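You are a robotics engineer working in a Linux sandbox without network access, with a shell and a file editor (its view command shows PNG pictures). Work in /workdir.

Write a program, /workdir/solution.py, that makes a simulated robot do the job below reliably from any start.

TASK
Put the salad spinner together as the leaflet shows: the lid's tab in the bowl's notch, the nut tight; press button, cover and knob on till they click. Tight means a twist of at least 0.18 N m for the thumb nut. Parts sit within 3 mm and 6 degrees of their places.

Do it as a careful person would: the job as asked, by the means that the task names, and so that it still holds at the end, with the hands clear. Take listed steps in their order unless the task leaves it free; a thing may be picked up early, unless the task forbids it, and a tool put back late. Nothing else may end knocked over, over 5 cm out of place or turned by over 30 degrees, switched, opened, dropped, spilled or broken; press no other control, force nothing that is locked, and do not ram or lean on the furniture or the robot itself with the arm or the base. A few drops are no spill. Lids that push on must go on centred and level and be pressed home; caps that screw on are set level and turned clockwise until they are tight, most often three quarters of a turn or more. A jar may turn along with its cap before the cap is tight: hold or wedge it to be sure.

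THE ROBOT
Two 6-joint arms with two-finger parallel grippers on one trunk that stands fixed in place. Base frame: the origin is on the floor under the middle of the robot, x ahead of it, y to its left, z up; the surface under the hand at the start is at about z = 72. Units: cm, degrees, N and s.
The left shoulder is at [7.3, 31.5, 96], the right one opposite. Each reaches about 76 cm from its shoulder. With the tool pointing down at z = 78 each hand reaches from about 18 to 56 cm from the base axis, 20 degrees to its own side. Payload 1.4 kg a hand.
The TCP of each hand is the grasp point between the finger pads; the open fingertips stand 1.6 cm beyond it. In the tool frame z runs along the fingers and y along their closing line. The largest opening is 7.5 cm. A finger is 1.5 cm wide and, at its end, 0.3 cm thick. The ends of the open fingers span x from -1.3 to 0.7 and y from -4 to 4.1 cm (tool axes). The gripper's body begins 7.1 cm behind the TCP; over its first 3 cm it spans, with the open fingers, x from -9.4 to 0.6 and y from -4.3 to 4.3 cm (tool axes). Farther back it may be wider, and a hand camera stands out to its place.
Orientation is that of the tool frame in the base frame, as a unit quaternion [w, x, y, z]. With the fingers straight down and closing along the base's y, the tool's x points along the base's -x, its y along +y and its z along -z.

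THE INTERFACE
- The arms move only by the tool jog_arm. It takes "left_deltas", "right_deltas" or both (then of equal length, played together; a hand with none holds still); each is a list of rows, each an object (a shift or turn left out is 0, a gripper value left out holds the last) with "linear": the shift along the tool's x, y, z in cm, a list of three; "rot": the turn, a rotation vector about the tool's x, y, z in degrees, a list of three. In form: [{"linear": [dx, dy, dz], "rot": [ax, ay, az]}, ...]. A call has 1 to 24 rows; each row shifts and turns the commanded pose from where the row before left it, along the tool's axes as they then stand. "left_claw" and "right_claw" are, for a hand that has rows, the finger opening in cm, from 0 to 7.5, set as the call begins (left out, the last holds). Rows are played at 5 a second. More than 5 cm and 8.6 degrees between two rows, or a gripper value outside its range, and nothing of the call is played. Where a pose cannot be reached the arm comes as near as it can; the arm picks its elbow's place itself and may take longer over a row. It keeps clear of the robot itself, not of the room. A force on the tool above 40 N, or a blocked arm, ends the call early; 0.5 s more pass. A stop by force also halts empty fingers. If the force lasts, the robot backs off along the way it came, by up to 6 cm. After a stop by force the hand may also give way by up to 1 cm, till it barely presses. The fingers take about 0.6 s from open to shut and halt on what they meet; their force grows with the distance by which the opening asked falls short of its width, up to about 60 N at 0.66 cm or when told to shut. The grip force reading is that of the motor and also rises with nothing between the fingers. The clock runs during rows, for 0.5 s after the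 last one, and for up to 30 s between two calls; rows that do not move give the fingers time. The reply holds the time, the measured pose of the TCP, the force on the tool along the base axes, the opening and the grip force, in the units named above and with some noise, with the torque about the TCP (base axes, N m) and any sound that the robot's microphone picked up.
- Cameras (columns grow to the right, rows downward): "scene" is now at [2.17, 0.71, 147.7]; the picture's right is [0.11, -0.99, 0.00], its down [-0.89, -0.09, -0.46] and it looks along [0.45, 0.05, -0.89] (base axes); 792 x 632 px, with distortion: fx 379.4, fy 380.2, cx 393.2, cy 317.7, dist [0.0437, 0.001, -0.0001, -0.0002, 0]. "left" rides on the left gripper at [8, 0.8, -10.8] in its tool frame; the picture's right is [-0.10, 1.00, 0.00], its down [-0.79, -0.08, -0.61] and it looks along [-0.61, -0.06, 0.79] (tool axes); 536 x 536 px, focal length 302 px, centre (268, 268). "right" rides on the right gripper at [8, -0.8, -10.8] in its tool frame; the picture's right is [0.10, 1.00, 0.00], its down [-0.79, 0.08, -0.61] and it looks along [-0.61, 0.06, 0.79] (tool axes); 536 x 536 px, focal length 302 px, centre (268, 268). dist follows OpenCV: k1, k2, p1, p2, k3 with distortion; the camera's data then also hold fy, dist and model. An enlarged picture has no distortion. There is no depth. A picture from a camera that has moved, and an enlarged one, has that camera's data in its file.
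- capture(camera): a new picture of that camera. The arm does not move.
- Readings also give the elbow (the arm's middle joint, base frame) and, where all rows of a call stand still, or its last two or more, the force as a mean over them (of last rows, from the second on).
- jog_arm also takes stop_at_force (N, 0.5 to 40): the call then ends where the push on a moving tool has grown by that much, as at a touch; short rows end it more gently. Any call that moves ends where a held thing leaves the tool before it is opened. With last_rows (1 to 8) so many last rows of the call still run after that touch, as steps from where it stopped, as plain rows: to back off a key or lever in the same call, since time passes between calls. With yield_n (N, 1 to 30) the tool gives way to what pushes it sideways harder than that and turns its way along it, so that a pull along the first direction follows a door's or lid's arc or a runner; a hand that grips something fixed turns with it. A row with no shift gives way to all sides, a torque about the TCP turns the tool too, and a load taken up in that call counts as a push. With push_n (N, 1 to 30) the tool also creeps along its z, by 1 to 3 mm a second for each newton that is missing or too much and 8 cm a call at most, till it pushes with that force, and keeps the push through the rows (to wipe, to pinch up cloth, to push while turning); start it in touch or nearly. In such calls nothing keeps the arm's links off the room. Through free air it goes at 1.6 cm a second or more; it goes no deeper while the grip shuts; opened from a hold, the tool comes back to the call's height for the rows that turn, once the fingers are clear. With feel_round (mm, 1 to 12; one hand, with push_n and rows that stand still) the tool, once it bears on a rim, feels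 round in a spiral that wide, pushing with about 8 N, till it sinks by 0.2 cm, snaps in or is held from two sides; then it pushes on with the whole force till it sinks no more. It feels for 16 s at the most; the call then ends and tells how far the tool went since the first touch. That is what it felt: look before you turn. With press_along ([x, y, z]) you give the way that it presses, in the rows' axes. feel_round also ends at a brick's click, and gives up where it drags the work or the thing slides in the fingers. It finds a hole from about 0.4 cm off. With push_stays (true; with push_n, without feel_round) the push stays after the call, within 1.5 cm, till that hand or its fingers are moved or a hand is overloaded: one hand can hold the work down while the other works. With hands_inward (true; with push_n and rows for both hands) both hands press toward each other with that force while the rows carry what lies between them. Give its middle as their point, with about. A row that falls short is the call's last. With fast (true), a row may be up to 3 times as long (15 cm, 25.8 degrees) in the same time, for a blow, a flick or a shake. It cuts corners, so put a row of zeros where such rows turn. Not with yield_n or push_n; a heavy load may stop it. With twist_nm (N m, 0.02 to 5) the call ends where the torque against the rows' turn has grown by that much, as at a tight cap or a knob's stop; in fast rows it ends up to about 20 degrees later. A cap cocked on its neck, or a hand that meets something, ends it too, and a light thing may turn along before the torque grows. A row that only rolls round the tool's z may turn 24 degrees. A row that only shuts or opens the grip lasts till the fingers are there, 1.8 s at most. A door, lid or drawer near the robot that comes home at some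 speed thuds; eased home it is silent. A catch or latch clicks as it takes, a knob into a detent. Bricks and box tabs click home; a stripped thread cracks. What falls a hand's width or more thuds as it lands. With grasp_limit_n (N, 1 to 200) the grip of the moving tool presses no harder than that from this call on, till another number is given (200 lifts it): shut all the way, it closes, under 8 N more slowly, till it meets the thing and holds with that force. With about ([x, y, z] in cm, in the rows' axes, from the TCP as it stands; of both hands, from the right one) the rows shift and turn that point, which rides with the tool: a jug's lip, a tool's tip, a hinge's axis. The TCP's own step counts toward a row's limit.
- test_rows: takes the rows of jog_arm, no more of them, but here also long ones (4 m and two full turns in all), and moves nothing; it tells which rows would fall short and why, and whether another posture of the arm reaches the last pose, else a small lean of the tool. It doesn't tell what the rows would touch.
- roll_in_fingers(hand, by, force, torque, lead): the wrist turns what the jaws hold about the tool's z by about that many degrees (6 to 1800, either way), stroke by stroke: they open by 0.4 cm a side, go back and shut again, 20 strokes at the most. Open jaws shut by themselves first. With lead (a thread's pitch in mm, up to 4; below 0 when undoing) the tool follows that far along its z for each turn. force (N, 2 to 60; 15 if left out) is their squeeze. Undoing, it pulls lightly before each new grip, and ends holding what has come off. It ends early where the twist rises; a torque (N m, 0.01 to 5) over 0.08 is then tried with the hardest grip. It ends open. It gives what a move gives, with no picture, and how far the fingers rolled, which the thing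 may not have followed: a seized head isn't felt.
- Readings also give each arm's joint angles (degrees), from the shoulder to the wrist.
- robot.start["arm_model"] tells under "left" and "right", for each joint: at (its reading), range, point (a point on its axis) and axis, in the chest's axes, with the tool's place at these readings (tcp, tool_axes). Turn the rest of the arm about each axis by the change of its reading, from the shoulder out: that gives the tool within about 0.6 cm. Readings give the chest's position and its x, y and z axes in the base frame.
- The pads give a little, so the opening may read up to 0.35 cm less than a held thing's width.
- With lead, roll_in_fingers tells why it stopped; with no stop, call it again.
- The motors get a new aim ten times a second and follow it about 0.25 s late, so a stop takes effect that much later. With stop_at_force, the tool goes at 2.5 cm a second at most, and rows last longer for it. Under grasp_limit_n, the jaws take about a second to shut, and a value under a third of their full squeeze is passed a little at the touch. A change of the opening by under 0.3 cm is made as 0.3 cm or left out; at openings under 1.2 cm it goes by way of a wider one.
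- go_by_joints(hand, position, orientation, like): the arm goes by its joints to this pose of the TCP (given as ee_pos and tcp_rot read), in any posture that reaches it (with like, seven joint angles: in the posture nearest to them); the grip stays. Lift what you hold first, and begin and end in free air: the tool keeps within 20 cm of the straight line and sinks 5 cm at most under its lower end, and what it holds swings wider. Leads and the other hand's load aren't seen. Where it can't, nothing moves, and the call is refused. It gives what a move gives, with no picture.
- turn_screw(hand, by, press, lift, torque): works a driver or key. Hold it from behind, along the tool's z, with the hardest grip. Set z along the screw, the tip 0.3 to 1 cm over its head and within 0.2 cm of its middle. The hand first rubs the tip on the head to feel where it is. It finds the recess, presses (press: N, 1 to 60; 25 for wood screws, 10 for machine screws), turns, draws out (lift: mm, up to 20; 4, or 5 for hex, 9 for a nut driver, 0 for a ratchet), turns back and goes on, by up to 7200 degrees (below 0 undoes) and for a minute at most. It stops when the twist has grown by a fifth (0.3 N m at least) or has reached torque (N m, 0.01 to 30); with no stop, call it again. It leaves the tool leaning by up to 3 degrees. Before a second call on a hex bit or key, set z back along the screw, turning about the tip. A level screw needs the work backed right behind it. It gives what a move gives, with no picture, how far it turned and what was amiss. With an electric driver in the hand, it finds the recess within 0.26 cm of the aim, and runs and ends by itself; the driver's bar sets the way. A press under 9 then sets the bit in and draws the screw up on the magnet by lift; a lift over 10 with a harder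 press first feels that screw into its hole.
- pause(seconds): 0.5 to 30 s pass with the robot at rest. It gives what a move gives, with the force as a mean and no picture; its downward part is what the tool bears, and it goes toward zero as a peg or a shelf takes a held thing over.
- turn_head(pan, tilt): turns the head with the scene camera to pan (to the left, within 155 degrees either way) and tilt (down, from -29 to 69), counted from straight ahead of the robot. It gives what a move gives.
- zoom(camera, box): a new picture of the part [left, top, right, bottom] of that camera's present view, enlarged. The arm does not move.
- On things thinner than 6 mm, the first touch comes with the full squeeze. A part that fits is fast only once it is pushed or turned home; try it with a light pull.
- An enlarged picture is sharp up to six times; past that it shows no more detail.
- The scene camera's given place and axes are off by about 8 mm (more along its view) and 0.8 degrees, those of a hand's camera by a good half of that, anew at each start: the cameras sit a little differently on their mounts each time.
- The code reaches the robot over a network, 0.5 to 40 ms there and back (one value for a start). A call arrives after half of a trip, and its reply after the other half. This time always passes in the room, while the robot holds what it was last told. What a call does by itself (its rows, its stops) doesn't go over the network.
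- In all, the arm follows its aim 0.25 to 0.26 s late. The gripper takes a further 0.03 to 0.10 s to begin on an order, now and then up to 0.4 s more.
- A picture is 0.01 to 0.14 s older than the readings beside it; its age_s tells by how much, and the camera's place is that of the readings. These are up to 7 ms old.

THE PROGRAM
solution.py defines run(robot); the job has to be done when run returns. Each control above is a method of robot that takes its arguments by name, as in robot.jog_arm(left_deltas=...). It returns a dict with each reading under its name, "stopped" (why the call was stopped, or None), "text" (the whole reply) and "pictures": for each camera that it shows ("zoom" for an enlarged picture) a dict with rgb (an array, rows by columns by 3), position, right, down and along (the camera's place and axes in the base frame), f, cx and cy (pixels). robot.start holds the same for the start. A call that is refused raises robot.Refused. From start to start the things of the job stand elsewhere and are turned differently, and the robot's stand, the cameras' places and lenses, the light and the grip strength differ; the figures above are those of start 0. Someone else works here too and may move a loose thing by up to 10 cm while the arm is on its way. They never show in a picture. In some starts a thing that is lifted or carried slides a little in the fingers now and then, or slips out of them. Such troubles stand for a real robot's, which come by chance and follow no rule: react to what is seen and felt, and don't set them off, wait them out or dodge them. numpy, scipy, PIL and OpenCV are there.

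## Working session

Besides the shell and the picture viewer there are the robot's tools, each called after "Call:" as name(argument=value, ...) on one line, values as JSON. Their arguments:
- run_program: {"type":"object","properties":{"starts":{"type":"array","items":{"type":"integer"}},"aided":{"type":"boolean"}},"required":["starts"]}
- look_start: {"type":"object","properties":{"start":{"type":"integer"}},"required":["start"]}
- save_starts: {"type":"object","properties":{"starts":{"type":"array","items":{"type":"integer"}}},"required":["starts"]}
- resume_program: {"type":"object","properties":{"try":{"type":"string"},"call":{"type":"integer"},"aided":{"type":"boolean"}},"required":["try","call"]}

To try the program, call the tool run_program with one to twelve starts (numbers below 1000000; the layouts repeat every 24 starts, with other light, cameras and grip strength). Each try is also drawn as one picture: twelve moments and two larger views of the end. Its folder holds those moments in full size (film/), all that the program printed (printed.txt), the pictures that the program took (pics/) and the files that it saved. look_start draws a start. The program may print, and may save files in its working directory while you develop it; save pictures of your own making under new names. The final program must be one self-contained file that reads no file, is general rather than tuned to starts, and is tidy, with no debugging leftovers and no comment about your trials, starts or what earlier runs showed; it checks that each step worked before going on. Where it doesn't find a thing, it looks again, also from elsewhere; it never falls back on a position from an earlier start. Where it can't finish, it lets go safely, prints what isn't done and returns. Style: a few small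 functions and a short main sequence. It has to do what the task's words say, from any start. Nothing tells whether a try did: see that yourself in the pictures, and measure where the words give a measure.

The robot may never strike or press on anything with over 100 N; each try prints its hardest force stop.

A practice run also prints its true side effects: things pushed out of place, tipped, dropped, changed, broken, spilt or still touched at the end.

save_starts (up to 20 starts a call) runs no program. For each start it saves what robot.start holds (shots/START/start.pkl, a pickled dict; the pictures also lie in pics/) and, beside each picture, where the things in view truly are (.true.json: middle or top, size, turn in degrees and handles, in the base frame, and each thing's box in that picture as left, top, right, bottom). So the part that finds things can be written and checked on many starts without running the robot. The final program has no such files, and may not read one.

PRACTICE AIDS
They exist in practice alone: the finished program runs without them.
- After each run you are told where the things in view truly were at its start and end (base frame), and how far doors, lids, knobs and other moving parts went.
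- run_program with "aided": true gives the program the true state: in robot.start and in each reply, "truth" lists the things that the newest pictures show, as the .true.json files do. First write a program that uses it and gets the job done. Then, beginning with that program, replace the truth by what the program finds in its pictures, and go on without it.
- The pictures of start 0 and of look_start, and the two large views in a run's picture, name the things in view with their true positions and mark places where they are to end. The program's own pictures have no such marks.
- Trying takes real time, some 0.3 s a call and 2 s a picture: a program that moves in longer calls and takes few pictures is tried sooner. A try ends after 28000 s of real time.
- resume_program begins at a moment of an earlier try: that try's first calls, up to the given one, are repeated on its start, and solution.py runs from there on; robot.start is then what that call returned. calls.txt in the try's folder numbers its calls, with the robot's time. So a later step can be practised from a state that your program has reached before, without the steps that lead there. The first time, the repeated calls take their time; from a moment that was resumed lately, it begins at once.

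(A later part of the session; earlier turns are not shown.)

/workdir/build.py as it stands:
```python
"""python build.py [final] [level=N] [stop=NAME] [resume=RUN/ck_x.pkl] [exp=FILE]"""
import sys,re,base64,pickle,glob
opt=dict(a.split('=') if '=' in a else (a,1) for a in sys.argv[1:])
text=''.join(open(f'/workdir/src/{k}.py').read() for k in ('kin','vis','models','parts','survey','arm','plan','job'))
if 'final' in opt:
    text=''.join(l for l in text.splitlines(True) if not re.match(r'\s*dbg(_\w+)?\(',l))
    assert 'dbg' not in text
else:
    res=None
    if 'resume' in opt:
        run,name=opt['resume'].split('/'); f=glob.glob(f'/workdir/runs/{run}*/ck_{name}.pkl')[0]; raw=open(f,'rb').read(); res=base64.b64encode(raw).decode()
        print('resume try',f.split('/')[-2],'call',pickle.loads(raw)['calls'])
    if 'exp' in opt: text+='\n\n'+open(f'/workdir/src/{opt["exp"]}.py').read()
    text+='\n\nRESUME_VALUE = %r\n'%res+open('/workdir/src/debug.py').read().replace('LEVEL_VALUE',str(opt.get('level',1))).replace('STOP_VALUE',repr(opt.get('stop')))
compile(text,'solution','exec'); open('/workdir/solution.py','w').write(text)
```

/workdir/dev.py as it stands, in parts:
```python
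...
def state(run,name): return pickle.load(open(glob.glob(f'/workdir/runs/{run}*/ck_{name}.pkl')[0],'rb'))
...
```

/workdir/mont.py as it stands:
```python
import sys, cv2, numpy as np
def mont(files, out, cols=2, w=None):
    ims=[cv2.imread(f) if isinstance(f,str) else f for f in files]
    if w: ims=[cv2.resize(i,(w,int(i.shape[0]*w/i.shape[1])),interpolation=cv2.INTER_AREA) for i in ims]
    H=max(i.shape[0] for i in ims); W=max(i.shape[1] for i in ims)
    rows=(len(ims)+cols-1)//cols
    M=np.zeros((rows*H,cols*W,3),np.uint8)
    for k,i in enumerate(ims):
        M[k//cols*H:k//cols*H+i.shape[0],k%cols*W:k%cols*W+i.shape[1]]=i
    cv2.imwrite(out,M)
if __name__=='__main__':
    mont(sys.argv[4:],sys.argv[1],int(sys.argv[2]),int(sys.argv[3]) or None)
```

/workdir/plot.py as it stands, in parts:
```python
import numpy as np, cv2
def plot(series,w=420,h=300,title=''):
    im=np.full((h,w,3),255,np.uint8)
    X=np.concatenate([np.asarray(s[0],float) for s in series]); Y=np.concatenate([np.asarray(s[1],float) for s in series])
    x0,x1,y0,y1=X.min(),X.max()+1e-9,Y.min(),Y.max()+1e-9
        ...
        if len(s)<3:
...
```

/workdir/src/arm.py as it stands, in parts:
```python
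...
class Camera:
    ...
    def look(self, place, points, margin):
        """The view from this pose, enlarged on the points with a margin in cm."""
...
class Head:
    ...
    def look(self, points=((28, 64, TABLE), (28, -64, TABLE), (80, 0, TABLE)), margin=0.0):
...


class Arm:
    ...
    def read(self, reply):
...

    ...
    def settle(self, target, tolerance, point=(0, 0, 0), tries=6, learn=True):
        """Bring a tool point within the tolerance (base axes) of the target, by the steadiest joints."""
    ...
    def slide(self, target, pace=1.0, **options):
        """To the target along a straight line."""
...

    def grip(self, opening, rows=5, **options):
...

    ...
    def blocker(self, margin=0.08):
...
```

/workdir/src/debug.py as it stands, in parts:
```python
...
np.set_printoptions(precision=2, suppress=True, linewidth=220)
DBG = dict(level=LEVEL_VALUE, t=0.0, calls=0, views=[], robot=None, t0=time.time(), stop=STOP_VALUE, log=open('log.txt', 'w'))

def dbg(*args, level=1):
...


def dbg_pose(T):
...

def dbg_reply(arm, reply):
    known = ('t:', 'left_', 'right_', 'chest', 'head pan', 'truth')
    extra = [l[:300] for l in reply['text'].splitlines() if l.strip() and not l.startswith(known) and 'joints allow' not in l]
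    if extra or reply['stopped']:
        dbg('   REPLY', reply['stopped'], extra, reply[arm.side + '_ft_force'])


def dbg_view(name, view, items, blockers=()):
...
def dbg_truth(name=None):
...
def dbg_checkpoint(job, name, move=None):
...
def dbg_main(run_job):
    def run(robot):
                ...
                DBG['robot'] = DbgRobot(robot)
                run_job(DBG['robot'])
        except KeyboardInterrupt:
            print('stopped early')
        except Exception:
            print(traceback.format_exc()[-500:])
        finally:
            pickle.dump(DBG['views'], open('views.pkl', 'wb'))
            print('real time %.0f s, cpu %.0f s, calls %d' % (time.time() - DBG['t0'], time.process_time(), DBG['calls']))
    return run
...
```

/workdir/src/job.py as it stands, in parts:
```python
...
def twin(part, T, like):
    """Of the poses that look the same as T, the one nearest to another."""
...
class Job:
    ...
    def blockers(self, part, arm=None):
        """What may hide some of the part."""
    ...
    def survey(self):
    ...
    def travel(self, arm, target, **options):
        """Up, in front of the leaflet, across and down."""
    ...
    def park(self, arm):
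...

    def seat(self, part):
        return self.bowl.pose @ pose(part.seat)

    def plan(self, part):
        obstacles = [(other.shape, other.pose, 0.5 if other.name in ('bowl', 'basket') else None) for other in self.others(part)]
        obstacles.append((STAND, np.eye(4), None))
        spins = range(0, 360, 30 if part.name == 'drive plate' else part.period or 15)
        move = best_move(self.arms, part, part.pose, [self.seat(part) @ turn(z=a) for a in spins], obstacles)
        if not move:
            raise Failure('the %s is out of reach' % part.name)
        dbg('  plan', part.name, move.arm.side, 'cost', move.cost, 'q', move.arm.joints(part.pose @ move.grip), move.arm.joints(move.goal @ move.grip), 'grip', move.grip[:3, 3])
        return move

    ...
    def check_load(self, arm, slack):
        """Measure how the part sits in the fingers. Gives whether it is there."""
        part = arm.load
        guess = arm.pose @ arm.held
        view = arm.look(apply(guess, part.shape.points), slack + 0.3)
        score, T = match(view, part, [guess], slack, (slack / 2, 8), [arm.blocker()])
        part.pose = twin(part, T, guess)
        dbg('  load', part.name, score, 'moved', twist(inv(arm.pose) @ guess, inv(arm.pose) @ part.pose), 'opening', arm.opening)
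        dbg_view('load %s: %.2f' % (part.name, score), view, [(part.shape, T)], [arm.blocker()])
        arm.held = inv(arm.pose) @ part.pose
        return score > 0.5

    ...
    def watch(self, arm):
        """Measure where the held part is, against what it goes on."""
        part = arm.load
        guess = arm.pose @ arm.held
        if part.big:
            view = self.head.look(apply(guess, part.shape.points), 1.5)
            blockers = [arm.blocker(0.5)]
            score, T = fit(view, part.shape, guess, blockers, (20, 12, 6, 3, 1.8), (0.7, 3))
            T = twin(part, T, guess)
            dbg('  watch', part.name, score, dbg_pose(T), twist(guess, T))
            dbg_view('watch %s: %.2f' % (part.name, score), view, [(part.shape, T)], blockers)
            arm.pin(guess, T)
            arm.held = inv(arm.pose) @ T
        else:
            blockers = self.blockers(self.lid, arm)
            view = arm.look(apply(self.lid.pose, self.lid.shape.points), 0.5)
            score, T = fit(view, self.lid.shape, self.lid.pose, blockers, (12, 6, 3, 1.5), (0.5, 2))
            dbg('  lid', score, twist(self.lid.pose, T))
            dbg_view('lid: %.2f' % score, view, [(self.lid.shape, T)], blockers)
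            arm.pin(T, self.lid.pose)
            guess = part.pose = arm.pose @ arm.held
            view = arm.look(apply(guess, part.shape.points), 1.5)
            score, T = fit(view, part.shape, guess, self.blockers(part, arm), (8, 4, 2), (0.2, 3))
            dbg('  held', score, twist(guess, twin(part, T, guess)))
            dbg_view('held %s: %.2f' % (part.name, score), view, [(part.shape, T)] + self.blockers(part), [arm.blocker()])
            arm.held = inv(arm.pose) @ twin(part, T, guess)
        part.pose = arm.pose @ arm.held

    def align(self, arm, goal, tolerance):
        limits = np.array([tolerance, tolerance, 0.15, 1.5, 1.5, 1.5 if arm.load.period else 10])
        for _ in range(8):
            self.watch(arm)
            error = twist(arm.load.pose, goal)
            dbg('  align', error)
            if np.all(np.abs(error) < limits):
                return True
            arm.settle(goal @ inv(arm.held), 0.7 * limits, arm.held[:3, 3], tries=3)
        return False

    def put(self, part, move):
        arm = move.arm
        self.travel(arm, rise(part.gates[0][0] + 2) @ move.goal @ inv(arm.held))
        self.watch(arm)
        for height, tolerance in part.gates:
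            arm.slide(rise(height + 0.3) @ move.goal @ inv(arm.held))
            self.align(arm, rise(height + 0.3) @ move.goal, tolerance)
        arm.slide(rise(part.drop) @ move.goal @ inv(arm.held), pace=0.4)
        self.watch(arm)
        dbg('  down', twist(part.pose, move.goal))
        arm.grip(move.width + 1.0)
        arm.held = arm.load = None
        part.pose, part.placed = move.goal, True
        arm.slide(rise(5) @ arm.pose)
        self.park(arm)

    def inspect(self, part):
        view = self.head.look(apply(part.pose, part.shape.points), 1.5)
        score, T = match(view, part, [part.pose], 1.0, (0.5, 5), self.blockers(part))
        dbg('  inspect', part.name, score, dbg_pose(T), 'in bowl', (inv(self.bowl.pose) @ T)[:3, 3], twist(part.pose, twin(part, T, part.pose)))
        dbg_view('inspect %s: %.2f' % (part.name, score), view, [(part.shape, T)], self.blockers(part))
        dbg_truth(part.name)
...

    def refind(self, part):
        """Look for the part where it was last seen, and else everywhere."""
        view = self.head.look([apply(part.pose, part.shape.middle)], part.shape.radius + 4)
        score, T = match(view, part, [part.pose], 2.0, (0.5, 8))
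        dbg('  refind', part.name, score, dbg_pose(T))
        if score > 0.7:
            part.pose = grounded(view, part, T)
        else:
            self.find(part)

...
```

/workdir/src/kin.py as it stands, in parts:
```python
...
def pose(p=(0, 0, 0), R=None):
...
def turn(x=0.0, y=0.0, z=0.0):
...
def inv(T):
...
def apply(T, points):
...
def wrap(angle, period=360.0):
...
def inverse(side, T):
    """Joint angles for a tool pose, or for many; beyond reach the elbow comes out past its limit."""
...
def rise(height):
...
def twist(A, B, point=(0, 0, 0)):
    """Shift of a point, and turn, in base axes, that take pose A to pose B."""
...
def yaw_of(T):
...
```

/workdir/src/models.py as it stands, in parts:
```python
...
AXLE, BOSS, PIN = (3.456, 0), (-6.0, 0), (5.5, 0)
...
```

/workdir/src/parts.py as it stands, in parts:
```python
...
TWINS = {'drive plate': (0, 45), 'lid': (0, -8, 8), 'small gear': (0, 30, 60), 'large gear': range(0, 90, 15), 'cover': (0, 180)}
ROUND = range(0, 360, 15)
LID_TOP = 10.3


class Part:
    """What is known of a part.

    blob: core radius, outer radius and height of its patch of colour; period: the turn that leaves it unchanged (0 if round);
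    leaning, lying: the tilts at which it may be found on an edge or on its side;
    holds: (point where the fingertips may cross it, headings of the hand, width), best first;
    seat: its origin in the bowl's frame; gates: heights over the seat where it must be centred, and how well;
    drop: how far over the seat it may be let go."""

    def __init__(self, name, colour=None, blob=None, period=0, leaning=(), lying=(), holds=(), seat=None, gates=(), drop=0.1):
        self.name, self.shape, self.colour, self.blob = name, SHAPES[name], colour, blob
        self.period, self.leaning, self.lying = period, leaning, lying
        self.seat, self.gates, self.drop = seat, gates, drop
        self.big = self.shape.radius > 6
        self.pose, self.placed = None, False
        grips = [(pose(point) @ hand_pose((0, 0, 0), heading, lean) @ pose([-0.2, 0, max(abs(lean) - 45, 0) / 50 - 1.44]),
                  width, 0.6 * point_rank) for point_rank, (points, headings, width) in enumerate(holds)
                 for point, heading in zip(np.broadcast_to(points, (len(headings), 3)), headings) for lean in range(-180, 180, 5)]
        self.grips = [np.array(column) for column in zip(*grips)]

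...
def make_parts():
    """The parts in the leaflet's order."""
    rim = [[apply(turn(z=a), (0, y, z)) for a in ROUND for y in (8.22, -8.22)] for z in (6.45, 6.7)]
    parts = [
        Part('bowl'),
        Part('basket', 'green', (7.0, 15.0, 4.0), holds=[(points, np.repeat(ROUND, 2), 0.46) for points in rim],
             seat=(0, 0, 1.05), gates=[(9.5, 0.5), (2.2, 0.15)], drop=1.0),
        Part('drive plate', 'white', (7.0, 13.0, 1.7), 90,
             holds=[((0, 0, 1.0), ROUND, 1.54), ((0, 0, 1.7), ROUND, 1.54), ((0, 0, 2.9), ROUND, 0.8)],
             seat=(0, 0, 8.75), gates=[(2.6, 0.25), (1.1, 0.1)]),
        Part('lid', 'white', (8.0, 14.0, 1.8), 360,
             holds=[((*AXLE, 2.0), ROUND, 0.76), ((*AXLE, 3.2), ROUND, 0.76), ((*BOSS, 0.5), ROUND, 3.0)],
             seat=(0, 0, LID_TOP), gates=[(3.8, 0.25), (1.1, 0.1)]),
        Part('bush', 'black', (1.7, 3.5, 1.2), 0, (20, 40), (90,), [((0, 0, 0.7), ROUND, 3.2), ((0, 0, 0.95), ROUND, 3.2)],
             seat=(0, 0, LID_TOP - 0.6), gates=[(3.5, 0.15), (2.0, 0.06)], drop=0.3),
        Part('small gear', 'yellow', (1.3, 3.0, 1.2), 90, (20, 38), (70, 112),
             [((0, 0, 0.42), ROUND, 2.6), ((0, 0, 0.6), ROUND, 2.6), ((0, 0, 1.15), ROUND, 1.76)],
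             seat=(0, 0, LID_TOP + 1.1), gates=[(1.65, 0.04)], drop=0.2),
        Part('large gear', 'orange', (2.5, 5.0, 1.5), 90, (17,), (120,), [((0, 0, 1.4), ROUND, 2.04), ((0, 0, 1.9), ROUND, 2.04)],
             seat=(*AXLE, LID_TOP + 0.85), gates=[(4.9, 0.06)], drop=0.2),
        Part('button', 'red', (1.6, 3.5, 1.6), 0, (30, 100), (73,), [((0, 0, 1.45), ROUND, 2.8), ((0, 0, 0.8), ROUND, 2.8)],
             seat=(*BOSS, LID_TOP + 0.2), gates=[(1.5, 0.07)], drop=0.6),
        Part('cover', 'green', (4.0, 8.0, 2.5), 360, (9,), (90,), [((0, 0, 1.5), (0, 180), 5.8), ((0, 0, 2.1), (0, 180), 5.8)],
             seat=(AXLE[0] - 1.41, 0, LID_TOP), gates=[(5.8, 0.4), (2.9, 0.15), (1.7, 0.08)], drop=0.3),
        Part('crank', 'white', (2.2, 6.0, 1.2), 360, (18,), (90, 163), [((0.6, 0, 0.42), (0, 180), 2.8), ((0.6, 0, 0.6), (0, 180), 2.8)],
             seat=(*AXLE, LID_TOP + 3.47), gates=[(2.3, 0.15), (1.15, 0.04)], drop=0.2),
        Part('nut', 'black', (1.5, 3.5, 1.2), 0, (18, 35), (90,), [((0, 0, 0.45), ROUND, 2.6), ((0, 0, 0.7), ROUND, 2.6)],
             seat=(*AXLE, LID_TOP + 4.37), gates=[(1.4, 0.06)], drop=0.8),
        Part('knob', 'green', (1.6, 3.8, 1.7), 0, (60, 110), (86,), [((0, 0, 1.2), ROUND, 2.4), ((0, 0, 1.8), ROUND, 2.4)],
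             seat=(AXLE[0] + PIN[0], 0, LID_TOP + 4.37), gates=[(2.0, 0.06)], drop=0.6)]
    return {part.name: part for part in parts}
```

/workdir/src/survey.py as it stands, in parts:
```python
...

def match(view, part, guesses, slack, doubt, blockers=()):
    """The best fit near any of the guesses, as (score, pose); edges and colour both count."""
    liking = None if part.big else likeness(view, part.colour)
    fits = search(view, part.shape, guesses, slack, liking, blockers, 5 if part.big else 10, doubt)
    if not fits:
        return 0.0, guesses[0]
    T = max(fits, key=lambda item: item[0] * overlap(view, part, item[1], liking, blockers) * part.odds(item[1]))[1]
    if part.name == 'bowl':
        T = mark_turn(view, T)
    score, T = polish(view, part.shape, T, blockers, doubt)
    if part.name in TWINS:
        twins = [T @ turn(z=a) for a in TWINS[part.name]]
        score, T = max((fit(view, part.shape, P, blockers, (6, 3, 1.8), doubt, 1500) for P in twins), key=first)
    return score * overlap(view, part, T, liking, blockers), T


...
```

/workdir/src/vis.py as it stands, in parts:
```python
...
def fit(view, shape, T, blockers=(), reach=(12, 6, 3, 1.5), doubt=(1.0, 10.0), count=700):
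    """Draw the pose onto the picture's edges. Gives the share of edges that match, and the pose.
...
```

View /workdir/v/a.png

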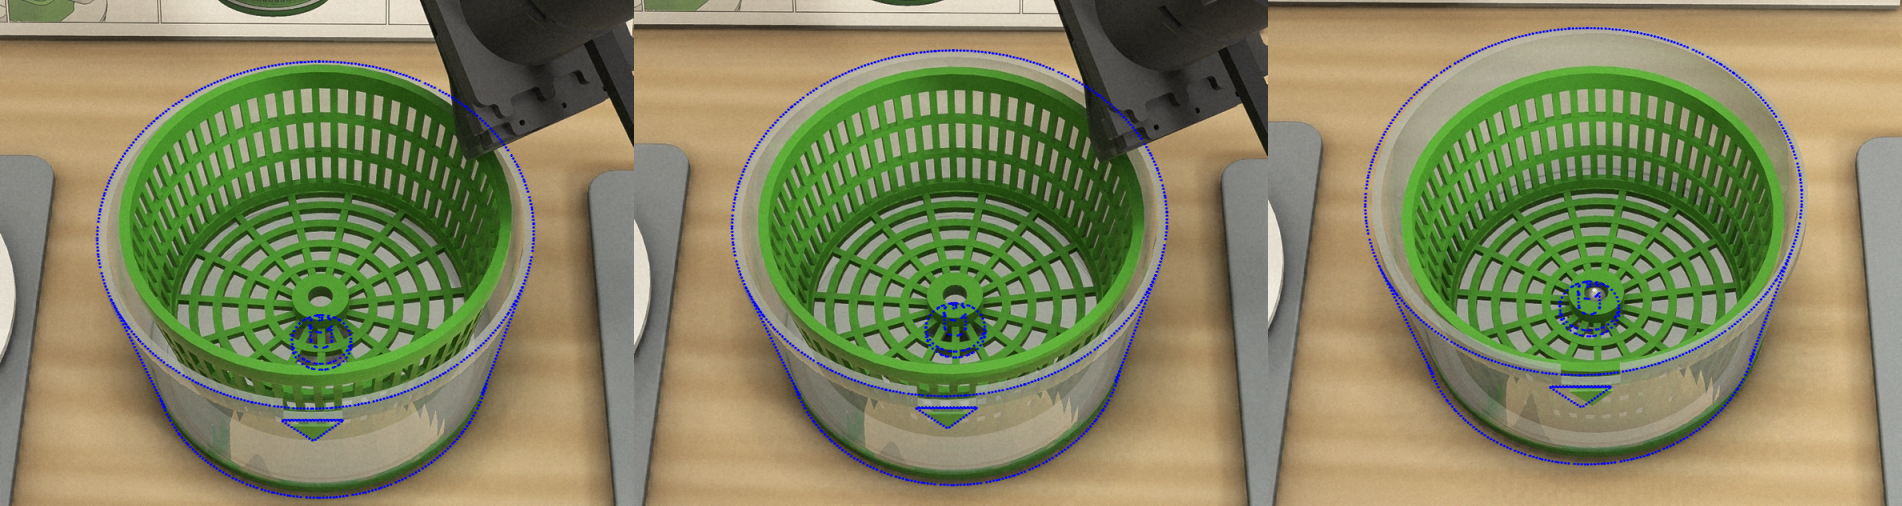

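```bash
cd /workdir; awk '$1>=99 && $1<=168' runs/016_start1/log.txt | grep -v watch | cut -c1-150
```

```text
 101  127   align [ 1.67  1.22  1.03  1.92 -4.2  -0.25]
 102  128       step [ 0.   -0.7   0.   -4.19 -0.45  0.  ] went [-0.08 -0.83  1.34 -4.26 -0.15  0.01]
 103  129       step [ 0.   -0.45  0.   -0.82  0.    0.27] went [ 0.01  1.2  -2.42  1.06  0.    0.03]
 104  130       step [ 0.   -0.46  0.44 -0.56  0.    0.24] went [-0.04 -0.94  1.92 -1.01  0.03  0.53]
 105  130   align [ 0.36  0.24  0.6  -0.1  -1.31 -0.68]
 106  131       step [ 0.   -0.51  0.   -0.63 -0.35 -0.35] went [-0.04 -0.59  1.08 -0.7  -0.14 -0.26]
 107  132       step [ 0.   -0.45  0.   -0.54 -0.12  0.  ] went [ 0.04 -0.15  0.26 -0.32 -0.17  0.14]
 108  132       step [ 0.   -0.43  0.   -0.35  0.   -0.18] went [-0.    0.92 -1.88  0.79  0.03 -0.32]
 109  132   align [ 0.14  0.14  0.46 -0.41 -0.69 -0.2 ]
 110  134       step [ 0.   -0.43  0.   -0.18 -0.1   0.  ] went [-0.01 -1.07  2.11 -1.71 -0.22 -0.06]
 111  135       step [ 0.   -0.39  0.    0.35  0.15  0.19] went [-0.06  2.2  -4.6   3.22  0.59  0.16]
 112  136       step [ 0.   -0.36  1.55 -0.37 -0.29  0.  ] went [ 0.   -2.49  6.66 -3.39 -0.11  0.21]
 113  136   align [ 0.45  0.28  1.19  0.09 -1.65 -0.41]
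 114  137       step [ 0.   -1.12  0.   -0.54 -0.34  0.  ] went [ 0.02  2.42 -6.25  2.51 -0.42 -0.16]
 115  138       step [ 0.   -0.48  1.14  0.37  0.    0.  ] went [-0.03  0.56 -1.1   1.97 -0.03 -0.02]
 116  139       step [ 0.   -0.51  2.24 -1.    0.1   0.  ] went [-0.01 -1.31  2.69 -1.39  0.2   0.11]
 117  139   align [ 0.43  0.46  0.58  0.36 -1.38 -0.25]
 118  140       step [ 0.   -0.48  0.   -1.1   0.1   0.  ] went [ 0.    1.22 -2.69  0.6   0.12  0.02]
 119  141       step [ 0.   -0.38  2.24 -0.3   0.    0.  ] went [-0.03  0.03  0.    0.07  0.11  0.  ]
 120  142       step [ 0.   -0.42  2.24 -0.36  0.    0.  ] went [ 0.02 -0.02  0.   -0.08 -0.11  0.01]
 121  142   align [ 0.21  0.14  0.44 -0.43 -0.88 -0.37]
 122  143       step [ 0.   -0.39  2.24 -0.34 -0.22  0.  ] went [-0.01 -0.02  0.    0.02  0.    0.01]
 123  144       step [ 0.   -0.37  2.24 -0.35 -0.21  0.  ] went [-0.03 -1.08  2.11 -1.11 -0.24 -0.03]
 124  145       step [ 0.   -0.33  0.13 -0.34  0.09  0.  ] went [-0.02 -1.01  1.99 -1.14  0.33 -0.  ]
 125  145   align [ 0.16  0.17  0.4  -0.43 -0.82 -0.36]
 126  146       step [ 0.   -0.36  0.   -0.29 -0.1   0.  ] went [ 0.01  1.94 -4.1   1.73 -0.26  0.01]
 127  147       step [ 0.   -0.29  2.24  0.15  0.15  0.  ] went [ 0.05 -2.47  5.15 -0.83  0.06  0.04]
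 128  148       step [ 0.   -0.35  0.   -1.77  0.    0.  ] went [ 0.08  2.41 -5.15  1.11 -0.12 -0.21]
 129  148   align [ 0.03  0.13  0.26 -0.49 -0.37 -0.25]
 130  149       step [ 0.   -0.27  2.24  0.    0.09  0.  ] went [-0.01  0.06  0.    0.76  0.23  0.16]
 131  150       step [ 0.   -0.33  2.24 -0.79 -0.14 -0.19] went [-0.06 -0.02  0.    0.14 -0.14 -0.31]
 132  150       step [ 0.   -0.33  2.24 -0.9   0.15  0.  ] went [ 0.01 -3.08  6.28 -3.45  0.08  0.03]
 134  152   align [ 0.06  0.32  0.51  0.87  0.84 -0.15]
 135  153       step [ 0.   -0.59  0.    0.    0.58 -0.62] went [-0.15 -0.71 -1.09 -0.18  0.55 -0.26]
 136  154       step [0.   0.64 0.   0.7  0.52 0.  ] went [-0.12  1.6  -0.76  1.95  0.78  0.04]
 137  155       step [ 0.   -0.63  0.   -0.8   0.12  0.  ] went [-0.1  -0.53  0.06 -0.97  0.21 -0.  ]
 138  155   align [ 0.19 -0.14  0.24 -1.13  1.27 -0.11]
 139  156       step [ 0.   -0.18  0.    0.   -0.67  0.  ] went [-0.04 -0.15 -1.47  1.15 -0.63 -0.02]
 140  158       step [ 0.    0.7   0.   -0.51  0.15  0.7 ] went [ 0.08 -1.17  3.8  -2.95  0.13  0.82]
 141  158       step [ 0.    0.    0.    0.31 -0.18  0.  ] went [-0.01 -0.08  0.05  1.06 -0.12 -0.05]
 142  158   align [ 0.15  0.17 -0.13 -0.27  1.64 -0.42]
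 143  160       step [ 0.    0.2   0.   -0.56  0.15  0.  ] went [ 0.09  0.38  0.2  -0.53 -0.03 -0.09]
 144  161       step [ 0.   -0.28  0.    0.   -0.16 -0.39] went [ 0.03 -0.17 -0.74 -0.08 -0.24 -0.52]
 145  162       step [0.   0.29 0.   0.36 0.   0.46] went [ 0.04  1.61 -1.24  1.54  0.01  0.53]
 146  162   align [ 0.3   0.35  0.73  0.18  0.72 -0.38]
 147  163       step [ 0.   -0.68  0.   -0.6   0.25  0.  ] went [-0.1   1.49 -3.63  1.4   0.57 -0.07]
 148  164       step [ 0.   -0.42  0.66  0.    0.    0.  ] went [ 0.03 -2.5   4.86 -1.68 -0.15 -0.02]
 149  165       step [ 0.   -0.29  0.   -1.    0.    0.  ] went [-0.03 -0.82  0.54 -2.03  0.17  0.1 ]
 150  165   align [-0.32 -0.28 -0.05 -1.76  2.45 -0.72]
 151  166       step [0.   0.   0.   0.96 0.   0.21] went [ 0.05  1.18 -4.36  3.5  -0.17  0.02]
 152  167       step [0.   0.87 0.   0.   0.   0.  ] went [ 0.04 -0.56  3.14 -1.54  0.04 -0.01]
 153  168       step [ 0.    0.    0.   -0.29 -0.24  0.  ] went [-0.03  2.65 -5.76  3.04 -0.28 -0.16]
 154  168   align [-0.    0.07 -0.16 -0.94  1.68 -0.64]
 155  169       step [ 0.    0.15  2.24  0.    0.14 -0.4 ] went [-0.11  0.2   2.75 -1.69 -0.18 -0.48]
 156  170       step [ 0.   -1.38  0.    0.    0.76  1.  ] went [-0.17 -1.5   0.1  -0.54  1.03  1.61]
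 157  172       step [ 0.    0.    0.    0.64  0.19 -1.03] went [ 0.03 -0.32  1.02 -0.46  0.3  -0.62]
 158  172   align [-0.04 -0.23  0.18 -1.86  2.   -1.61]
 159  173       step [ 0.   -0.2   0.    0.6  -0.58 -0.58] went [-0.01 -0.32  0.38 -0.04 -0.7  -0.6 ]
 160  174       step [0.   0.   0.   0.38 0.13 0.  ] went [-0.   -0.29  2.04 -0.39  0.4   0.03]
 161  175       step [ 0.   -0.77  0.   -0.3  -0.23  0.  ] went [ 0.11 -0.23 -0.25 -1.02 -0.26 -0.01]
 162  175   align [-0.19 -0.16  0.43 -1.45  2.99 -0.76]
 163  176       step [ 0.   -0.53  0.    0.87  0.    0.  ] went [-0.   -0.95  0.    0.8  -0.01 -0.08]
 164  177       step [0.   0.43 0.   0.   0.   0.3 ] went [ 0.1   0.72  0.34 -0.05 -0.12  0.08]
 165  178       step [ 0.   -0.46  0.    0.   -0.23 -0.25] went [-0.01 -0.29 -1.77  0.37 -0.12 -0.5 ]
 167  180   down [ 0.32  0.53 -0.2  -0.19  0.77  0.23]
```

```bash
cd /workdir && awk '$1>=176 && $1<=228' runs/016_start1/log.txt | grep -v watch | cut -c1-130; python - <<'E'
from dev import *
for n in ('held_basket','basket','held_drive_plate','held_lid','lid'):
    for a in state('016',n)['arms']: print(n,a['side'],a['rising'],a['falling'])
E
```

```text
 177  199   sight lid 0.81 (55.61 27.32 73.62 t0.5 y-91.2) [ 0.03  0.13 -0.05  0.06  0.02  0.13]
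 178  202       step [ 0.    0.66  0.   -0.6   0.21  0.  ] went [-0.04  0.29  0.08 -0.63  0.12 -0.01]
 180  203   sight lid 0.82 (55.61 27.31 73.60 t0.5 y-91.1) [-0.   -0.01 -0.02 -0.07  0.04  0.12]
 181  206       step [ 0.    0.69  0.   -0.3   0.1   0.  ] went [-0.07  0.45  0.02 -0.11  0.13 -0.09]
 182  207       step [ 0.    0.24  0.   -0.23  0.14  0.  ] went [-0.06 -0.03  0.09 -0.43  0.01  0.05]
 183  208       step [0.   0.26 0.   0.   0.3  0.  ] went [-0.    0.46  0.02  0.01  0.5  -0.01]
 184  209       step [ 0.   -0.23  0.    0.    0.    0.57] went [ 0.02 -0.13 -0.   -0.01  0.01  0.46]
 184  209   at grip True [ 0.01 -0.04  0.08 -0.31  0.08 -0.45]
 185  211   gripped 0.68 want 0.76 [ 0.03 -0.04  0.13 -0.09  0.04 -0.38]
 187  212   load lid 0.79 moved [-0.09  0.04 -0.06 -0.06 -0.21  0.04] opening 0.68
 187  212 == checkpoint held lid real 153
 191  219   align [ 0.34 -0.16  0.48 -0.22 -1.36 -0.04]
 192  220       step [ 0.   -0.39  0.   -0.71  0.2  -0.19] went [-0.05 -0.   -0.42 -0.09  0.11 -0.06]
 193  221       step [ 0.   -0.16  0.   -0.3   0.26  0.  ] went [-0.04 -0.07  0.06 -0.08  0.07  0.01]
 194  222       step [ 0.    0.    0.   -0.46  0.43  0.  ] went [ 0.02  0.12 -0.09  0.06  0.23  0.04]
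 195  222   align [ 0.1  -0.16  0.29 -0.24 -0.77 -0.3 ]
 196  223       step [ 0.   -0.28  0.   -0.27 -0.25 -0.2 ] went [-0.05 -0.24  0.3  -0.63 -0.48 -0.36]
 197  224       step [ 0.   -0.15  0.    0.    0.33  0.  ] went [ 0.08 -0.05  0.01  0.07  0.06 -0.09]
 198  225       step [ 0.   -0.14  0.    0.    0.    0.  ] went [-0.06  0.04 -0.12  0.09  0.03  0.05]
 199  225   align [-0.03  0.01  0.21  0.03 -0.53  0.18]
 200  226       step [ 0.   -0.22  0.    0.    0.    0.  ] went [ 0.12  0.04 -0.11  0.06 -0.03  0.01]
 201  227       step [ 0.   -0.24  0.    0.16 -0.2   0.  ] went [-0.04 -0.12  0.18  0.93 -0.47 -0.04]
 202  228       step [ 0.   -0.21  0.   -0.91  0.35  0.  ] went [ 0.02 -0.   -0.13 -0.7   0.54  0.06]
 203  228   align [ 0.06 -0.05  0.18 -0.06 -0.7   0.19]
 204  229       step [ 0.   -0.17  0.   -0.15  0.    0.  ] went [-0.04  0.05 -0.16  0.12  0.02  0.04]
 205  230       step [ 0.    0.    0.   -0.37  0.31  0.  ] went [-0.02  0.1  -0.2  -0.41  0.64 -0.  ]
 206  231       step [ 0.    0.    0.    0.2  -0.26  0.  ] went [ 0.02 -0.06  0.08  0.57 -0.44 -0.04]
 207  231   align [-0.   -0.16 -0.01 -0.3  -0.5  -0.02]
 209  233   align [ 0.01 -0.09  0.47 -0.92  1.31 -0.18]
 210  234       step [ 0.   -0.54  0.    0.16 -0.22  0.  ] went [ 0.18 -0.49  0.16  0.55 -0.43 -0.01]
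 211  235       step [ 0.   -0.17  0.   -0.49 -0.32  0.  ] went [ 0.14 -0.27  0.19 -0.21 -0.4   0.06]
 212  236       step [ 0.    0.    0.   -0.44 -0.3   0.  ] went [-0.03  0.08  0.01 -1.51 -0.22  0.01]
 213  236   align [-0.33  0.42  0.05  1.2   0.28  0.17]
 214  237       step [ 0.   -0.2   0.    1.19  0.52  0.  ] went [ 0.   -0.77 -0.26  1.15  0.61  0.06]
 215  238       step [0.   0.7  0.   0.26 0.   0.  ] went [-0.09  0.95 -0.08  0.48  0.01 -0.08]
 216  239       step [ 0.   -0.25  0.    0.    0.   -0.35] went [ 0.11 -0.17  0.12 -0.11 -0.04 -0.25]
 217  239   align [ 0.1  -0.07  0.17  0.03 -0.61  0.14]
 218  241       step [ 0.   -0.16  0.   -0.19  0.    0.  ] went [ 0.01 -0.08  0.01 -0.03  0.04 -0.03]
 219  242       step [ 0.    0.    0.   -0.24  0.    0.16] went [-0.04 -0.    0.24 -1.04  0.05  0.14]
 220  242       step [ 0.   -0.19  0.    0.64  0.    0.  ] went [ 0.02 -0.11 -0.25  0.89  0.02  0.05]
 221  242   align [-0.01  0.01 -0.01  0.29 -0.35  0.01]
 223  244   down [-0.09 -0.05 -0.58 -1.16 -0.33 -0.15]
 228  254   inspect lid 0.82 (54.33 2.55 82.30 t0.0 y-88.8) in bowl [ 0.41 -0.06 10.29] [-0.06 -0.41 -0.01  0.03  0.01  1.14]
 228  254    TRUTH spinner lid [54.7, 2.6, 84.4] 0 -89.00
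 228  254 == checkpoint lid real 195
held_basket left [0.5 0.9 0.7 1.1 0.7 0.7] [-0.5 -1.2 -0.8 -1.1 -0.7 -0.7]
held_basket right [0.5  0.92 0.7  1.1  0.66 0.7 ] [-0.5  -1.2  -0.8  -1.1  -0.7  -0.67]
basket left [0.5 0.9 0.7 1.1 0.7 0.7] [-0.5 -1.2 -0.8 -1.1 -0.7 -0.7]
basket right [0.5  1.08 0.7  1.1  1.24 0.7 ] [-0.5  -1.2  -0.8  -1.28 -0.7  -0.67]
held_drive_plate left [0.5 0.9 0.7 1.1 0.7 0.7] [-0.5 -1.2 -0.8 -1.1 -0.7 -0.7]
held_drive_plate right [0.5  1.2  0.7  0.85 1.1  0.7 ] [-0.5  -1.22 -0.8  -1.2  -0.92 -0.67]
held_lid left [0.5  1.45 0.7  1.1  0.84 0.75] [-0.5  -1.25 -0.8  -1.08 -0.7  -0.7 ]
held_lid right [0.5  0.93 1.75 0.71 0.62 0.91] [-0.5  -3.   -0.8  -2.02 -1.33 -0.74]
lid left [0.5  1.32 0.7  0.25 1.31 0.76] [-0.5  -3.17 -0.8  -1.94 -0.26 -0.87]
lid right [0.5  0.93 1.75 0.71 0.62 0.91] [-0.5  -3.   -0.8  -2.02 -1.33 -0.74]
```

```bash
cd /workdir && python - <<'E'
s=open('src/parts.py').read()
s=s.replace("LID_TOP = 10.3\n","")
s=s.replace("holds=(), seat=None, gates=(), drop=0.1):","holds=(), mate=None, seat=None, gates=(), drop=0.1):")
s=s.replace("self.seat, self.gates, self.drop = seat, gates, drop","self.mate, self.seat, self.gates, self.drop = mate, seat, gates, drop")
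s=s.replace("seat: its origin in the bowl's frame;","mate, seat: the part that carries it, and its origin in that part's frame;\n   ")
for a,b in [("seat=(0, 0, 1.05)","mate='bowl', seat=(0, 0, 0.9)"),("seat=(0, 0, 8.75)","mate='bowl', seat=(0, 0, 8.72)"),("seat=(0, 0, LID_TOP),","mate='bowl', seat=(0, 0, 10.29),"),
 ("seat=(0, 0, LID_TOP - 0.6)","mate='lid', seat=(0, 0, -0.6)"),("seat=(0, 0, LID_TOP + 1.1)","mate='drive plate', seat=(0, 0, 2.6)"),("seat=(*AXLE, LID_TOP + 0.85)","mate='lid', seat=(*AXLE, 0.85)"),
 ("seat=(*BOSS, LID_TOP + 0.2)","mate='lid', seat=(*BOSS, 0.2)"),("seat=(AXLE[0] - 1.41, 0, LID_TOP)","mate='lid', seat=(AXLE[0] - 1.41, 0, 0)"),("seat=(*AXLE, LID_TOP + 3.47)","mate='large gear', seat=(0, 0, 2.6)"),
 ("seat=(*AXLE, LID_TOP + 4.37)","mate='lid', seat=(*AXLE, 4.37)"),("seat=(AXLE[0] + PIN[0], 0, LID_TOP + 4.37)","mate='crank', seat=(*PIN, 0.9)")]:
    assert a in s,a; s=s.replace(a,b)
open('src/parts.py','w').write(s)
s=open('src/survey.py').read()
s=s.replace("def match(view, part, guesses, slack, doubt, blockers=()):","def match(view, part, guesses, slack, doubt, blockers=(), twins=True):").replace("    if part.name in TWINS:","    if twins and part.name in TWINS:")
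open('src/survey.py','w').write(s)
s=open('src/job.py').read()
old=s[s.index("    def seat("):s.index("    def plan(")]
s=s.replace(old,'''    def seats(self, part):
        """The poses in which the part may go on: gears in mesh, the crank pointing outward."""
        def spin(name):
            return yaw_of(inv(self.bowl.pose) @ self.parts[name].pose)

        spins = np.arange(0.0, 360, 30 if part.name == 'drive plate' else part.period or 15)
        if part.name == 'large gear':
            spins -= wrap(spin('small gear'), 30) / 2
        if part.name == 'crank':
            spins -= 90 * round(spin('large gear') / 90)
        return [self.parts[part.mate].pose @ pose(part.seat) @ turn(z=a) for a in spins]

    def seat(self, part, like):
        return min(self.seats(part), key=lambda T: abs(yaw_of(inv(like) @ T)))

''')
s=s.replace("""        spins = range(0, 360, 30 if part.name == 'drive plate' else part.period or 15)
""","").replace("[self.seat(part) @ turn(z=a) for a in spins]","self.seats(part)")
s=s.replace("(slack / 2, 8), [arm.blocker()])\n        part.pose","(slack / 2, 8), [arm.blocker()], False)\n        part.pose")
old=s[s.index("            guess = part.pose = arm.pose @ arm.held"):s.index("    def refind(")]
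s=s.replace(old,'''            guess = part.pose = arm.pose @ arm.held
            view = arm.look(apply(guess, part.shape.points), 2.0)
            score, T = fit(view, part.shape, guess, self.blockers(part, arm), (8, 4, 2), (0.2, 3))
            dbg('  held', score, twist(guess, twin(part, T, guess)))
            arm.held = inv(arm.pose) @ twin(part, T, guess)
            part.pose = arm.pose @ arm.held
            mate = self.parts[part.mate]
            if mate is not self.lid:
                score, T = fit(view, mate.shape, mate.pose, self.blockers(mate, arm), (8, 4, 2), (0.1, 0.1, 0.005, 0.02, 0.02, 5))
                dbg('  mate', score, twist(mate.pose, T))
                mate.pose = T
            dbg_view('held %s: %.2f' % (part.name, score), view, [(part.shape, part.pose)] + self.blockers(part), [arm.blocker()])
        part.pose = arm.pose @ arm.held

    def align(self, arm, move, height, tolerance):
        limits = np.array([tolerance, tolerance, 0.2, 1.5, 1.5, 1.5 if arm.load.period else 10])
        for _ in range(8):
            self.watch(arm)
            move.goal = self.seat(arm.load, move.goal)
            error = twist(arm.load.pose, rise(height) @ move.goal)
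            dbg('  align', error)
            if np.all(np.abs(error) < limits):
                return True
            arm.settle(rise(height) @ move.goal @ inv(arm.held), 0.7 * limits, arm.held[:3, 3], tries=2)
        return False

    def put(self, part, move):
        arm = move.arm
        self.travel(arm, rise(part.gates[0][0] + 2) @ move.goal @ inv(arm.held))
        self.watch(arm)
        for height, tolerance in part.gates:
            arm.slide(rise(height + 0.5) @ move.goal @ inv(arm.held))
            self.align(arm, move, height + 0.3, tolerance)
        dbg_checkpoint(self, 'aligned ' + part.name, move)
        arm.slide(rise(part.drop) @ move.goal @ inv(arm.held), pace=0.4)
        self.watch(arm)
        dbg('  down', twist(part.pose, move.goal))
        arm.grip(arm.opening + (0.4 if part.name == 'basket' else 1.0))
        arm.held = arm.load = None
        part.pose, part.placed = move.goal, True
        arm.slide(rise(5) @ arm.pose)
        self.park(arm)

    def inspect(self, part):
        view = self.head.look(apply(part.pose, part.shape.points), 1.5)
        score, T = match(view, part, [part.pose], 1.0, (0.5, 5), self.blockers(part))
        dbg('  inspect', part.name, score, dbg_pose(T), 'in mate', (inv(self.parts[part.mate].pose) @ T)[:3, 3], twist(part.pose, twin(part, T, part.pose)))
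        dbg_view('inspect %s: %.2f' % (part.name, score), view, [(part.shape, T)], self.blockers(part))
        dbg_truth(part.name)
        if part.big:
            shift = pose([*(T - part.pose)[:2, 3], 0])
            for other in [self.bowl] + [other for other in self.parts.values() if other.placed]:
                other.pose = shift @ other.pose
        if part.period:
            part.pose = part.pose @ turn(z=wrap(yaw_of(inv(part.pose) @ T), part.period))

''')
open('src/job.py','w').write(s)
s=open('src/debug.py').read()
s=s.replace("""    if extra or reply""","""    DBG['moves'].append(dict(call=DBG['calls'], side=arm.side, aim=inverse(arm.side, arm.aim), q=arm.q, load=arm.load and arm.load.name,
                             **{k[len(arm.side) + 1:]: v for k, v in reply.items() if k.startswith(arm.side + '_')}))
    if extra or reply""").replace("views=[],","views=[], moves=[],").replace("            print('real time","            pickle.dump(DBG['moves'], open('moves.pkl', 'wb'))\n            print('real time")
open('src/debug.py','w').write(s)
E
python build.py stop=large\ gear resume=013/survey level=2
```

```text
resume try 013_start1 call 49
```

Call:
resume_program(try="013_start1", call=49, aided=true)

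```text
start 1: the program ran to its end; ended at 418 s after 330 calls; force stops 0; side effects: none; picture: runs/017_start1/film.png
truly, at the start (base frame, cm): spinner basket middle [55.0, -19.8, 76.5], turned -90.0 degrees; drive plate middle [61.4, -40.7, 75.2], turned 12.0 degrees; spinner lid middle [56.0, 27.3, 76.0], turned -91.0 degrees; bearing bush middle [40.0, 21.3, 73.5], turned 5.0 degrees; small gear middle [39.4, 28.9, 73.6], turned 3.0 degrees; large gear middle [37.4, 36.5, 74.6], turned 102.0 degrees; crank arm middle [38.7, -26.1, 74.1], turned 97.0 degrees; brake button middle [40.1, 47.1, 74.0], turned 83.0 degrees; gear cover middle [35.4, -2.0, 73.6], turned -58.0 degrees; thumb nut middle [36.6, -39.2, 73.5], turned 119.0 degrees; left drying board middle [51.8, 32.4, 72.4], turned -91.0 degrees; spinner bowl middle [55.0, 3.0, 76.9], turned -90.0 degrees; right drying board middle [50.6, -29.8, 72.4], turned -90.0 degrees
truly, at the end (base frame, cm): spinner basket middle [54.9, 2.9, 76.6], turned -51.0 degrees; drive plate middle [55.0, 2.9, 82.1], turned 60.0 degrees; spinner lid middle [54.8, 2.9, 84.4], turned -90.0 degrees; bearing bush middle [55.0, 2.9, 82.3], turned -37.0 degrees; small gear middle [59.9, 1.6, 83.0], turned 137.0 degrees; large gear middle [58.6, -5.3, 83.8], turned -35.0 degrees; crank arm middle [38.7, -26.1, 74.1], turned 97.0 degrees; brake button middle [40.1, 47.1, 74.0], turned 83.0 degrees; gear cover middle [35.4, -2.0, 73.6], turned -58.0 degrees; thumb nut middle [36.6, -39.2, 73.5], turned 119.0 degrees; crank knob middle [63.6, 40.3, 74.0], turned -68.0 degrees
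stopped early
real time 322 s, cpu 50 s, calls 379
```

```bash
cd /workdir && awk '$1>=66' runs/017_start1/log.txt | grep -v 'step\|watch\|sight' | cut -c1-140 | awk '$1<=262'
```

```text
  69   80   at grip True [-0.09 -0.08 -0.    0.49 -0.66  0.13]
  70   82   gripped 0.54 want 0.46 [-0.31 -0.17 -0.12 -0.08 -0.06  0.44]
  72   84   load basket 0.37 moved [ 0.72  0.15 -0.72  0.82  1.29 -0.57] opening 0.49
  75   90   refind basket 0.88 (46.96 -21.24 72.81 t0.0 y-2.2)
  75   90   plan basket right cost 0.02 q [  0.69  22.8   34.2  -91.95  -0.34  -5.24] [ 24.88  57.06 -26.46 -65.45   4.4    1.32] grip [-0.6
  84  101   at grip True [ 0.05  0.02  0.01 -0.11 -0.46  0.2 ]
  85  103   gripped 0.51 want 0.46 [-0.32 -0.11 -0.18 -0.89  0.44  0.46]
  87  105   load basket 0.30 moved [ 0.17  0.12 -0.07  0.68  0.63 -0.47] opening 0.48
  90  111   refind basket 0.88 (46.17 -21.87 72.79 t0.0 y-3.0)
  90  111   plan basket right cost 0.02 q [ -0.19  21.29  36.61 -92.89  -0.29  -5.17] [ 24.88  57.06 -26.46 -65.45   4.4    1.32] grip [-0.6
  99  122   at grip True [ 0.04 -0.01  0.01 -0.07 -0.57  0.31]
 100  124   gripped 0.49 want 0.46 [-0.24 -0.13 -0.12 -0.62  0.18  0.26]
 102  126   load basket 0.51 moved [ 0.71 -0.79  0.39  5.73  0.46 -4.03] opening 0.42
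 102  126 == checkpoint held basket real 58
 106  132   align [ 0.08  0.4  -0.31  0.92  0.22  0.  ]
 109  134   align [-0.21  0.1  -0.03  0.49  0.28 -0.01]
 111  136   align [ 0.21  0.17 -0.19  0.37 -0.08  0.12]
 114  138   align [-0.04 -0.03 -0.28 -0.05  0.16  0.59]
 117  141   align [ 0.16  0.14  0.54  0.43 -0.54  1.07]
 120  143   align [ 0.1   0.07  0.36  0.24 -0.52  1.23]
 123  145   align [-0.05 -0.04 -0.07 -0.04 -0.24  1.57]
 123  145 == checkpoint aligned basket real 85
 125  147   down [-0.07  0.05 -1.45 -0.1   0.18 -0.48]
 129  156   inspect basket 0.82 (54.43 2.91 72.92 t0.0 y30.4) in mate [0.05 0.03 0.91] [ 0.03 -0.05  0.01  0.02 -0.03  0.  ]
 129  156    TRUTH spinner basket [54.9, 3.0, 76.6] 0 -51.00
 129  156 == checkpoint basket real 93
 130  156   refind drive plate 0.80 (60.94 -40.75 73.82 t0.0 y12.4)
 130  156   plan drive plate right cost 0.03 q [-11.02  56.77 -14.68 -75.17  -2.44  -8.32] [ 33.29  55.69 -30.11 -59.21   0.63  -6.33] grip 
 143  173   at grip True [-0.03  0.02  0.02 -0.6   0.02  0.19]
 144  175   gripped 1.48 want 1.54 [-0.06  0.05 -0.1  -0.51  0.12  0.33]
 146  176   load drive plate 0.76 moved [-0.09 -0.01 -0.04 -0.16 -0.09  0.15] opening 1.48
 146  176 == checkpoint held drive plate real 108
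 150  183   align [ 0.3   0.06 -0.31 -0.8  -1.83 -1.  ]
 153  185   align [-0.4  -0.03 -0.82 -1.34 -0.15 -0.23]
 156  188   align [-0.29  0.25 -0.2   0.52  0.06  0.44]
 158  189   align [-0.16  0.03 -0.17 -0.03 -0.29 -0.01]
 160  190   align [ 0.35  0.34  0.17  0.45 -0.97 -0.03]
 163  192   align [ 0.1  -0.09  0.   -0.64 -0.43 -0.42]
 163  192 == checkpoint aligned drive plate real 125
 165  194   down [ 0.05  0.18 -0.21 -0.   -0.19  0.02]
 170  204   inspect drive plate 0.79 (54.37 2.85 80.71 t0.1 y60.0) in mate [ 0.06 -0.05  8.71] [-0.05 -0.06 -0.01  0.07  0.05 -0.08]
 170  204    TRUTH drive plate [54.9, 2.9, 82.1] 0 60.00
 170  204 == checkpoint drive plate real 134
 171  204   refind lid 0.86 (55.54 27.23 73.92 t0.0 y-90.8)
 171  204   plan lid left cost 0.15 q [ -6.18  43.62   8.31 -86.13  -4.76  -9.5 ] [-34.33  52.23 -29.09 -56.19  11.71  14.5 ] grip [ 3.28 -0
 185  225   at grip False [-0.02  0.08 -0.14 -0.6  -0.32  0.21]
 186  227   gripped 0.69 want 0.76 [-0.03  0.1  -0.14 -0.6  -0.32  0.21]
 188  228   load lid 0.79 moved [-0.07 -0.07 -0.03 -0.26 -0.04  0.26] opening 0.69
 188  228 == checkpoint held lid real 153
 192  234   align [ 0.39 -0.17  0.85 -0.71 -1.33 -0.19]
 195  236   align [ 0.19 -0.18  0.75 -0.82 -0.81 -0.24]
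 198  238   align [ 0.04 -0.03  0.25 -0.35 -0.24 -0.13]
 201  240   align [-0.03  0.01 -0.16 -0.15  0.13 -0.18]
 203  242   align [ 0.11  0.03  0.22 -0.28 -0.55  0.03]
 206  244   align [-0.06 -0.11  0.15 -0.63 -0.1  -0.3 ]
 209  247   align [ 0.09 -0.19  0.29 -1.02 -0.77 -0.29]
 212  249   align [ 0.03 -0.02  0.26 -0.64 -0.68 -0.11]
 214  250   align [-0.04  0.02 -0.   -0.5  -0.36 -0.16]
 214  250 == checkpoint aligned lid real 176
 216  252   down [-0.08  0.11 -0.34  0.02  0.16 -0.05]
 221  261   inspect lid 0.82 (54.36 2.86 82.30 t0.0 y-90.0) in mate [-0.01 -0.02 10.29] [-0.02  0.01  0.    0.03  0.01 -0.03]
 221  261    TRUTH spinner lid [54.7, 2.9, 84.4] 0 -90.00
 221  261 == checkpoint lid real 183
 222  261   refind bush 0.95 (39.50 21.23 72.66 t0.4 y-1.5)
 222  261   plan bush left cost 0.21 q [ -14.63   27.78   46.34 -104.02   -0.34   -3.08] [-27.57  52.92 -28.01 -53.57  -8.29 -16.54] grip [-
 235  278   at grip True [-0.09 -0.04 -0.02  0.21 -0.25  0.07]
 236  280   gripped 3.02 want 3.20 [-0.14 -0.03 -0.06 -0.    0.    0.12]
 238  281   load bush 0.70 moved [-0.03  0.08 -0.08 -0.15 -0.11  0.08] opening 3.02
 238  281 == checkpoint held bush real 195
 240  286   lid 0.77 [-0.12 -0.2  -0.07  0.45 -0.29 -0.7 ]
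 241  286   held 0.69 [ 0.01 -0.01 -0.01  0.   -0.02  0.  ]
 243  288   lid 0.76 [-0.07 -0.02 -0.19  0.13  0.04 -0.86]
 244  288   held 0.70 [ 0.01 -0.01 -0.   -0.01 -0.03 -0.  ]
 244  288   align [-0.61  0.   -1.14  0.19  1.44 -0.05]
 247  290   lid 0.76 [ 0.05  0.08  0.04 -0.04  0.21 -0.78]
 248  290   held 0.70 [-0.    0.    0.    0.01  0.03 -0.  ]
 248  290   align [-0.2   0.19 -0.18  0.2   0.28  1.92]
 251  292   lid 0.78 [ 0.06  0.04  0.02 -0.07 -0.19 -0.62]
 252  292   held 0.70 [-0.    0.    0.    0.    0.01 -0.  ]
 252  292   align [-0.15  0.22 -0.17  0.27  0.14  1.94]
 255  294   lid 0.77 [-0.03  0.01 -0.02  0.06  0.12 -0.58]
 256  294   held 0.73 [ 0.   -0.   -0.   -0.01 -0.02  0.  ]
 256  294   align [ 0.03 -0.05 -0.12 -0.27 -0.49  0.59]
 258  296   lid 0.81 [-0.05 -0.13  0.15 -0.04 -0.21 -0.76]
 259  296   held 0.76 [-0.    0.    0.    0.01  0.01  0.  ]
 259  296   align [-0.53  0.22 -0.73  0.25  1.16  0.01]
 262  298   lid 0.79 [ 0.02  0.04  0.01 -0.    0.02 -0.82]
```

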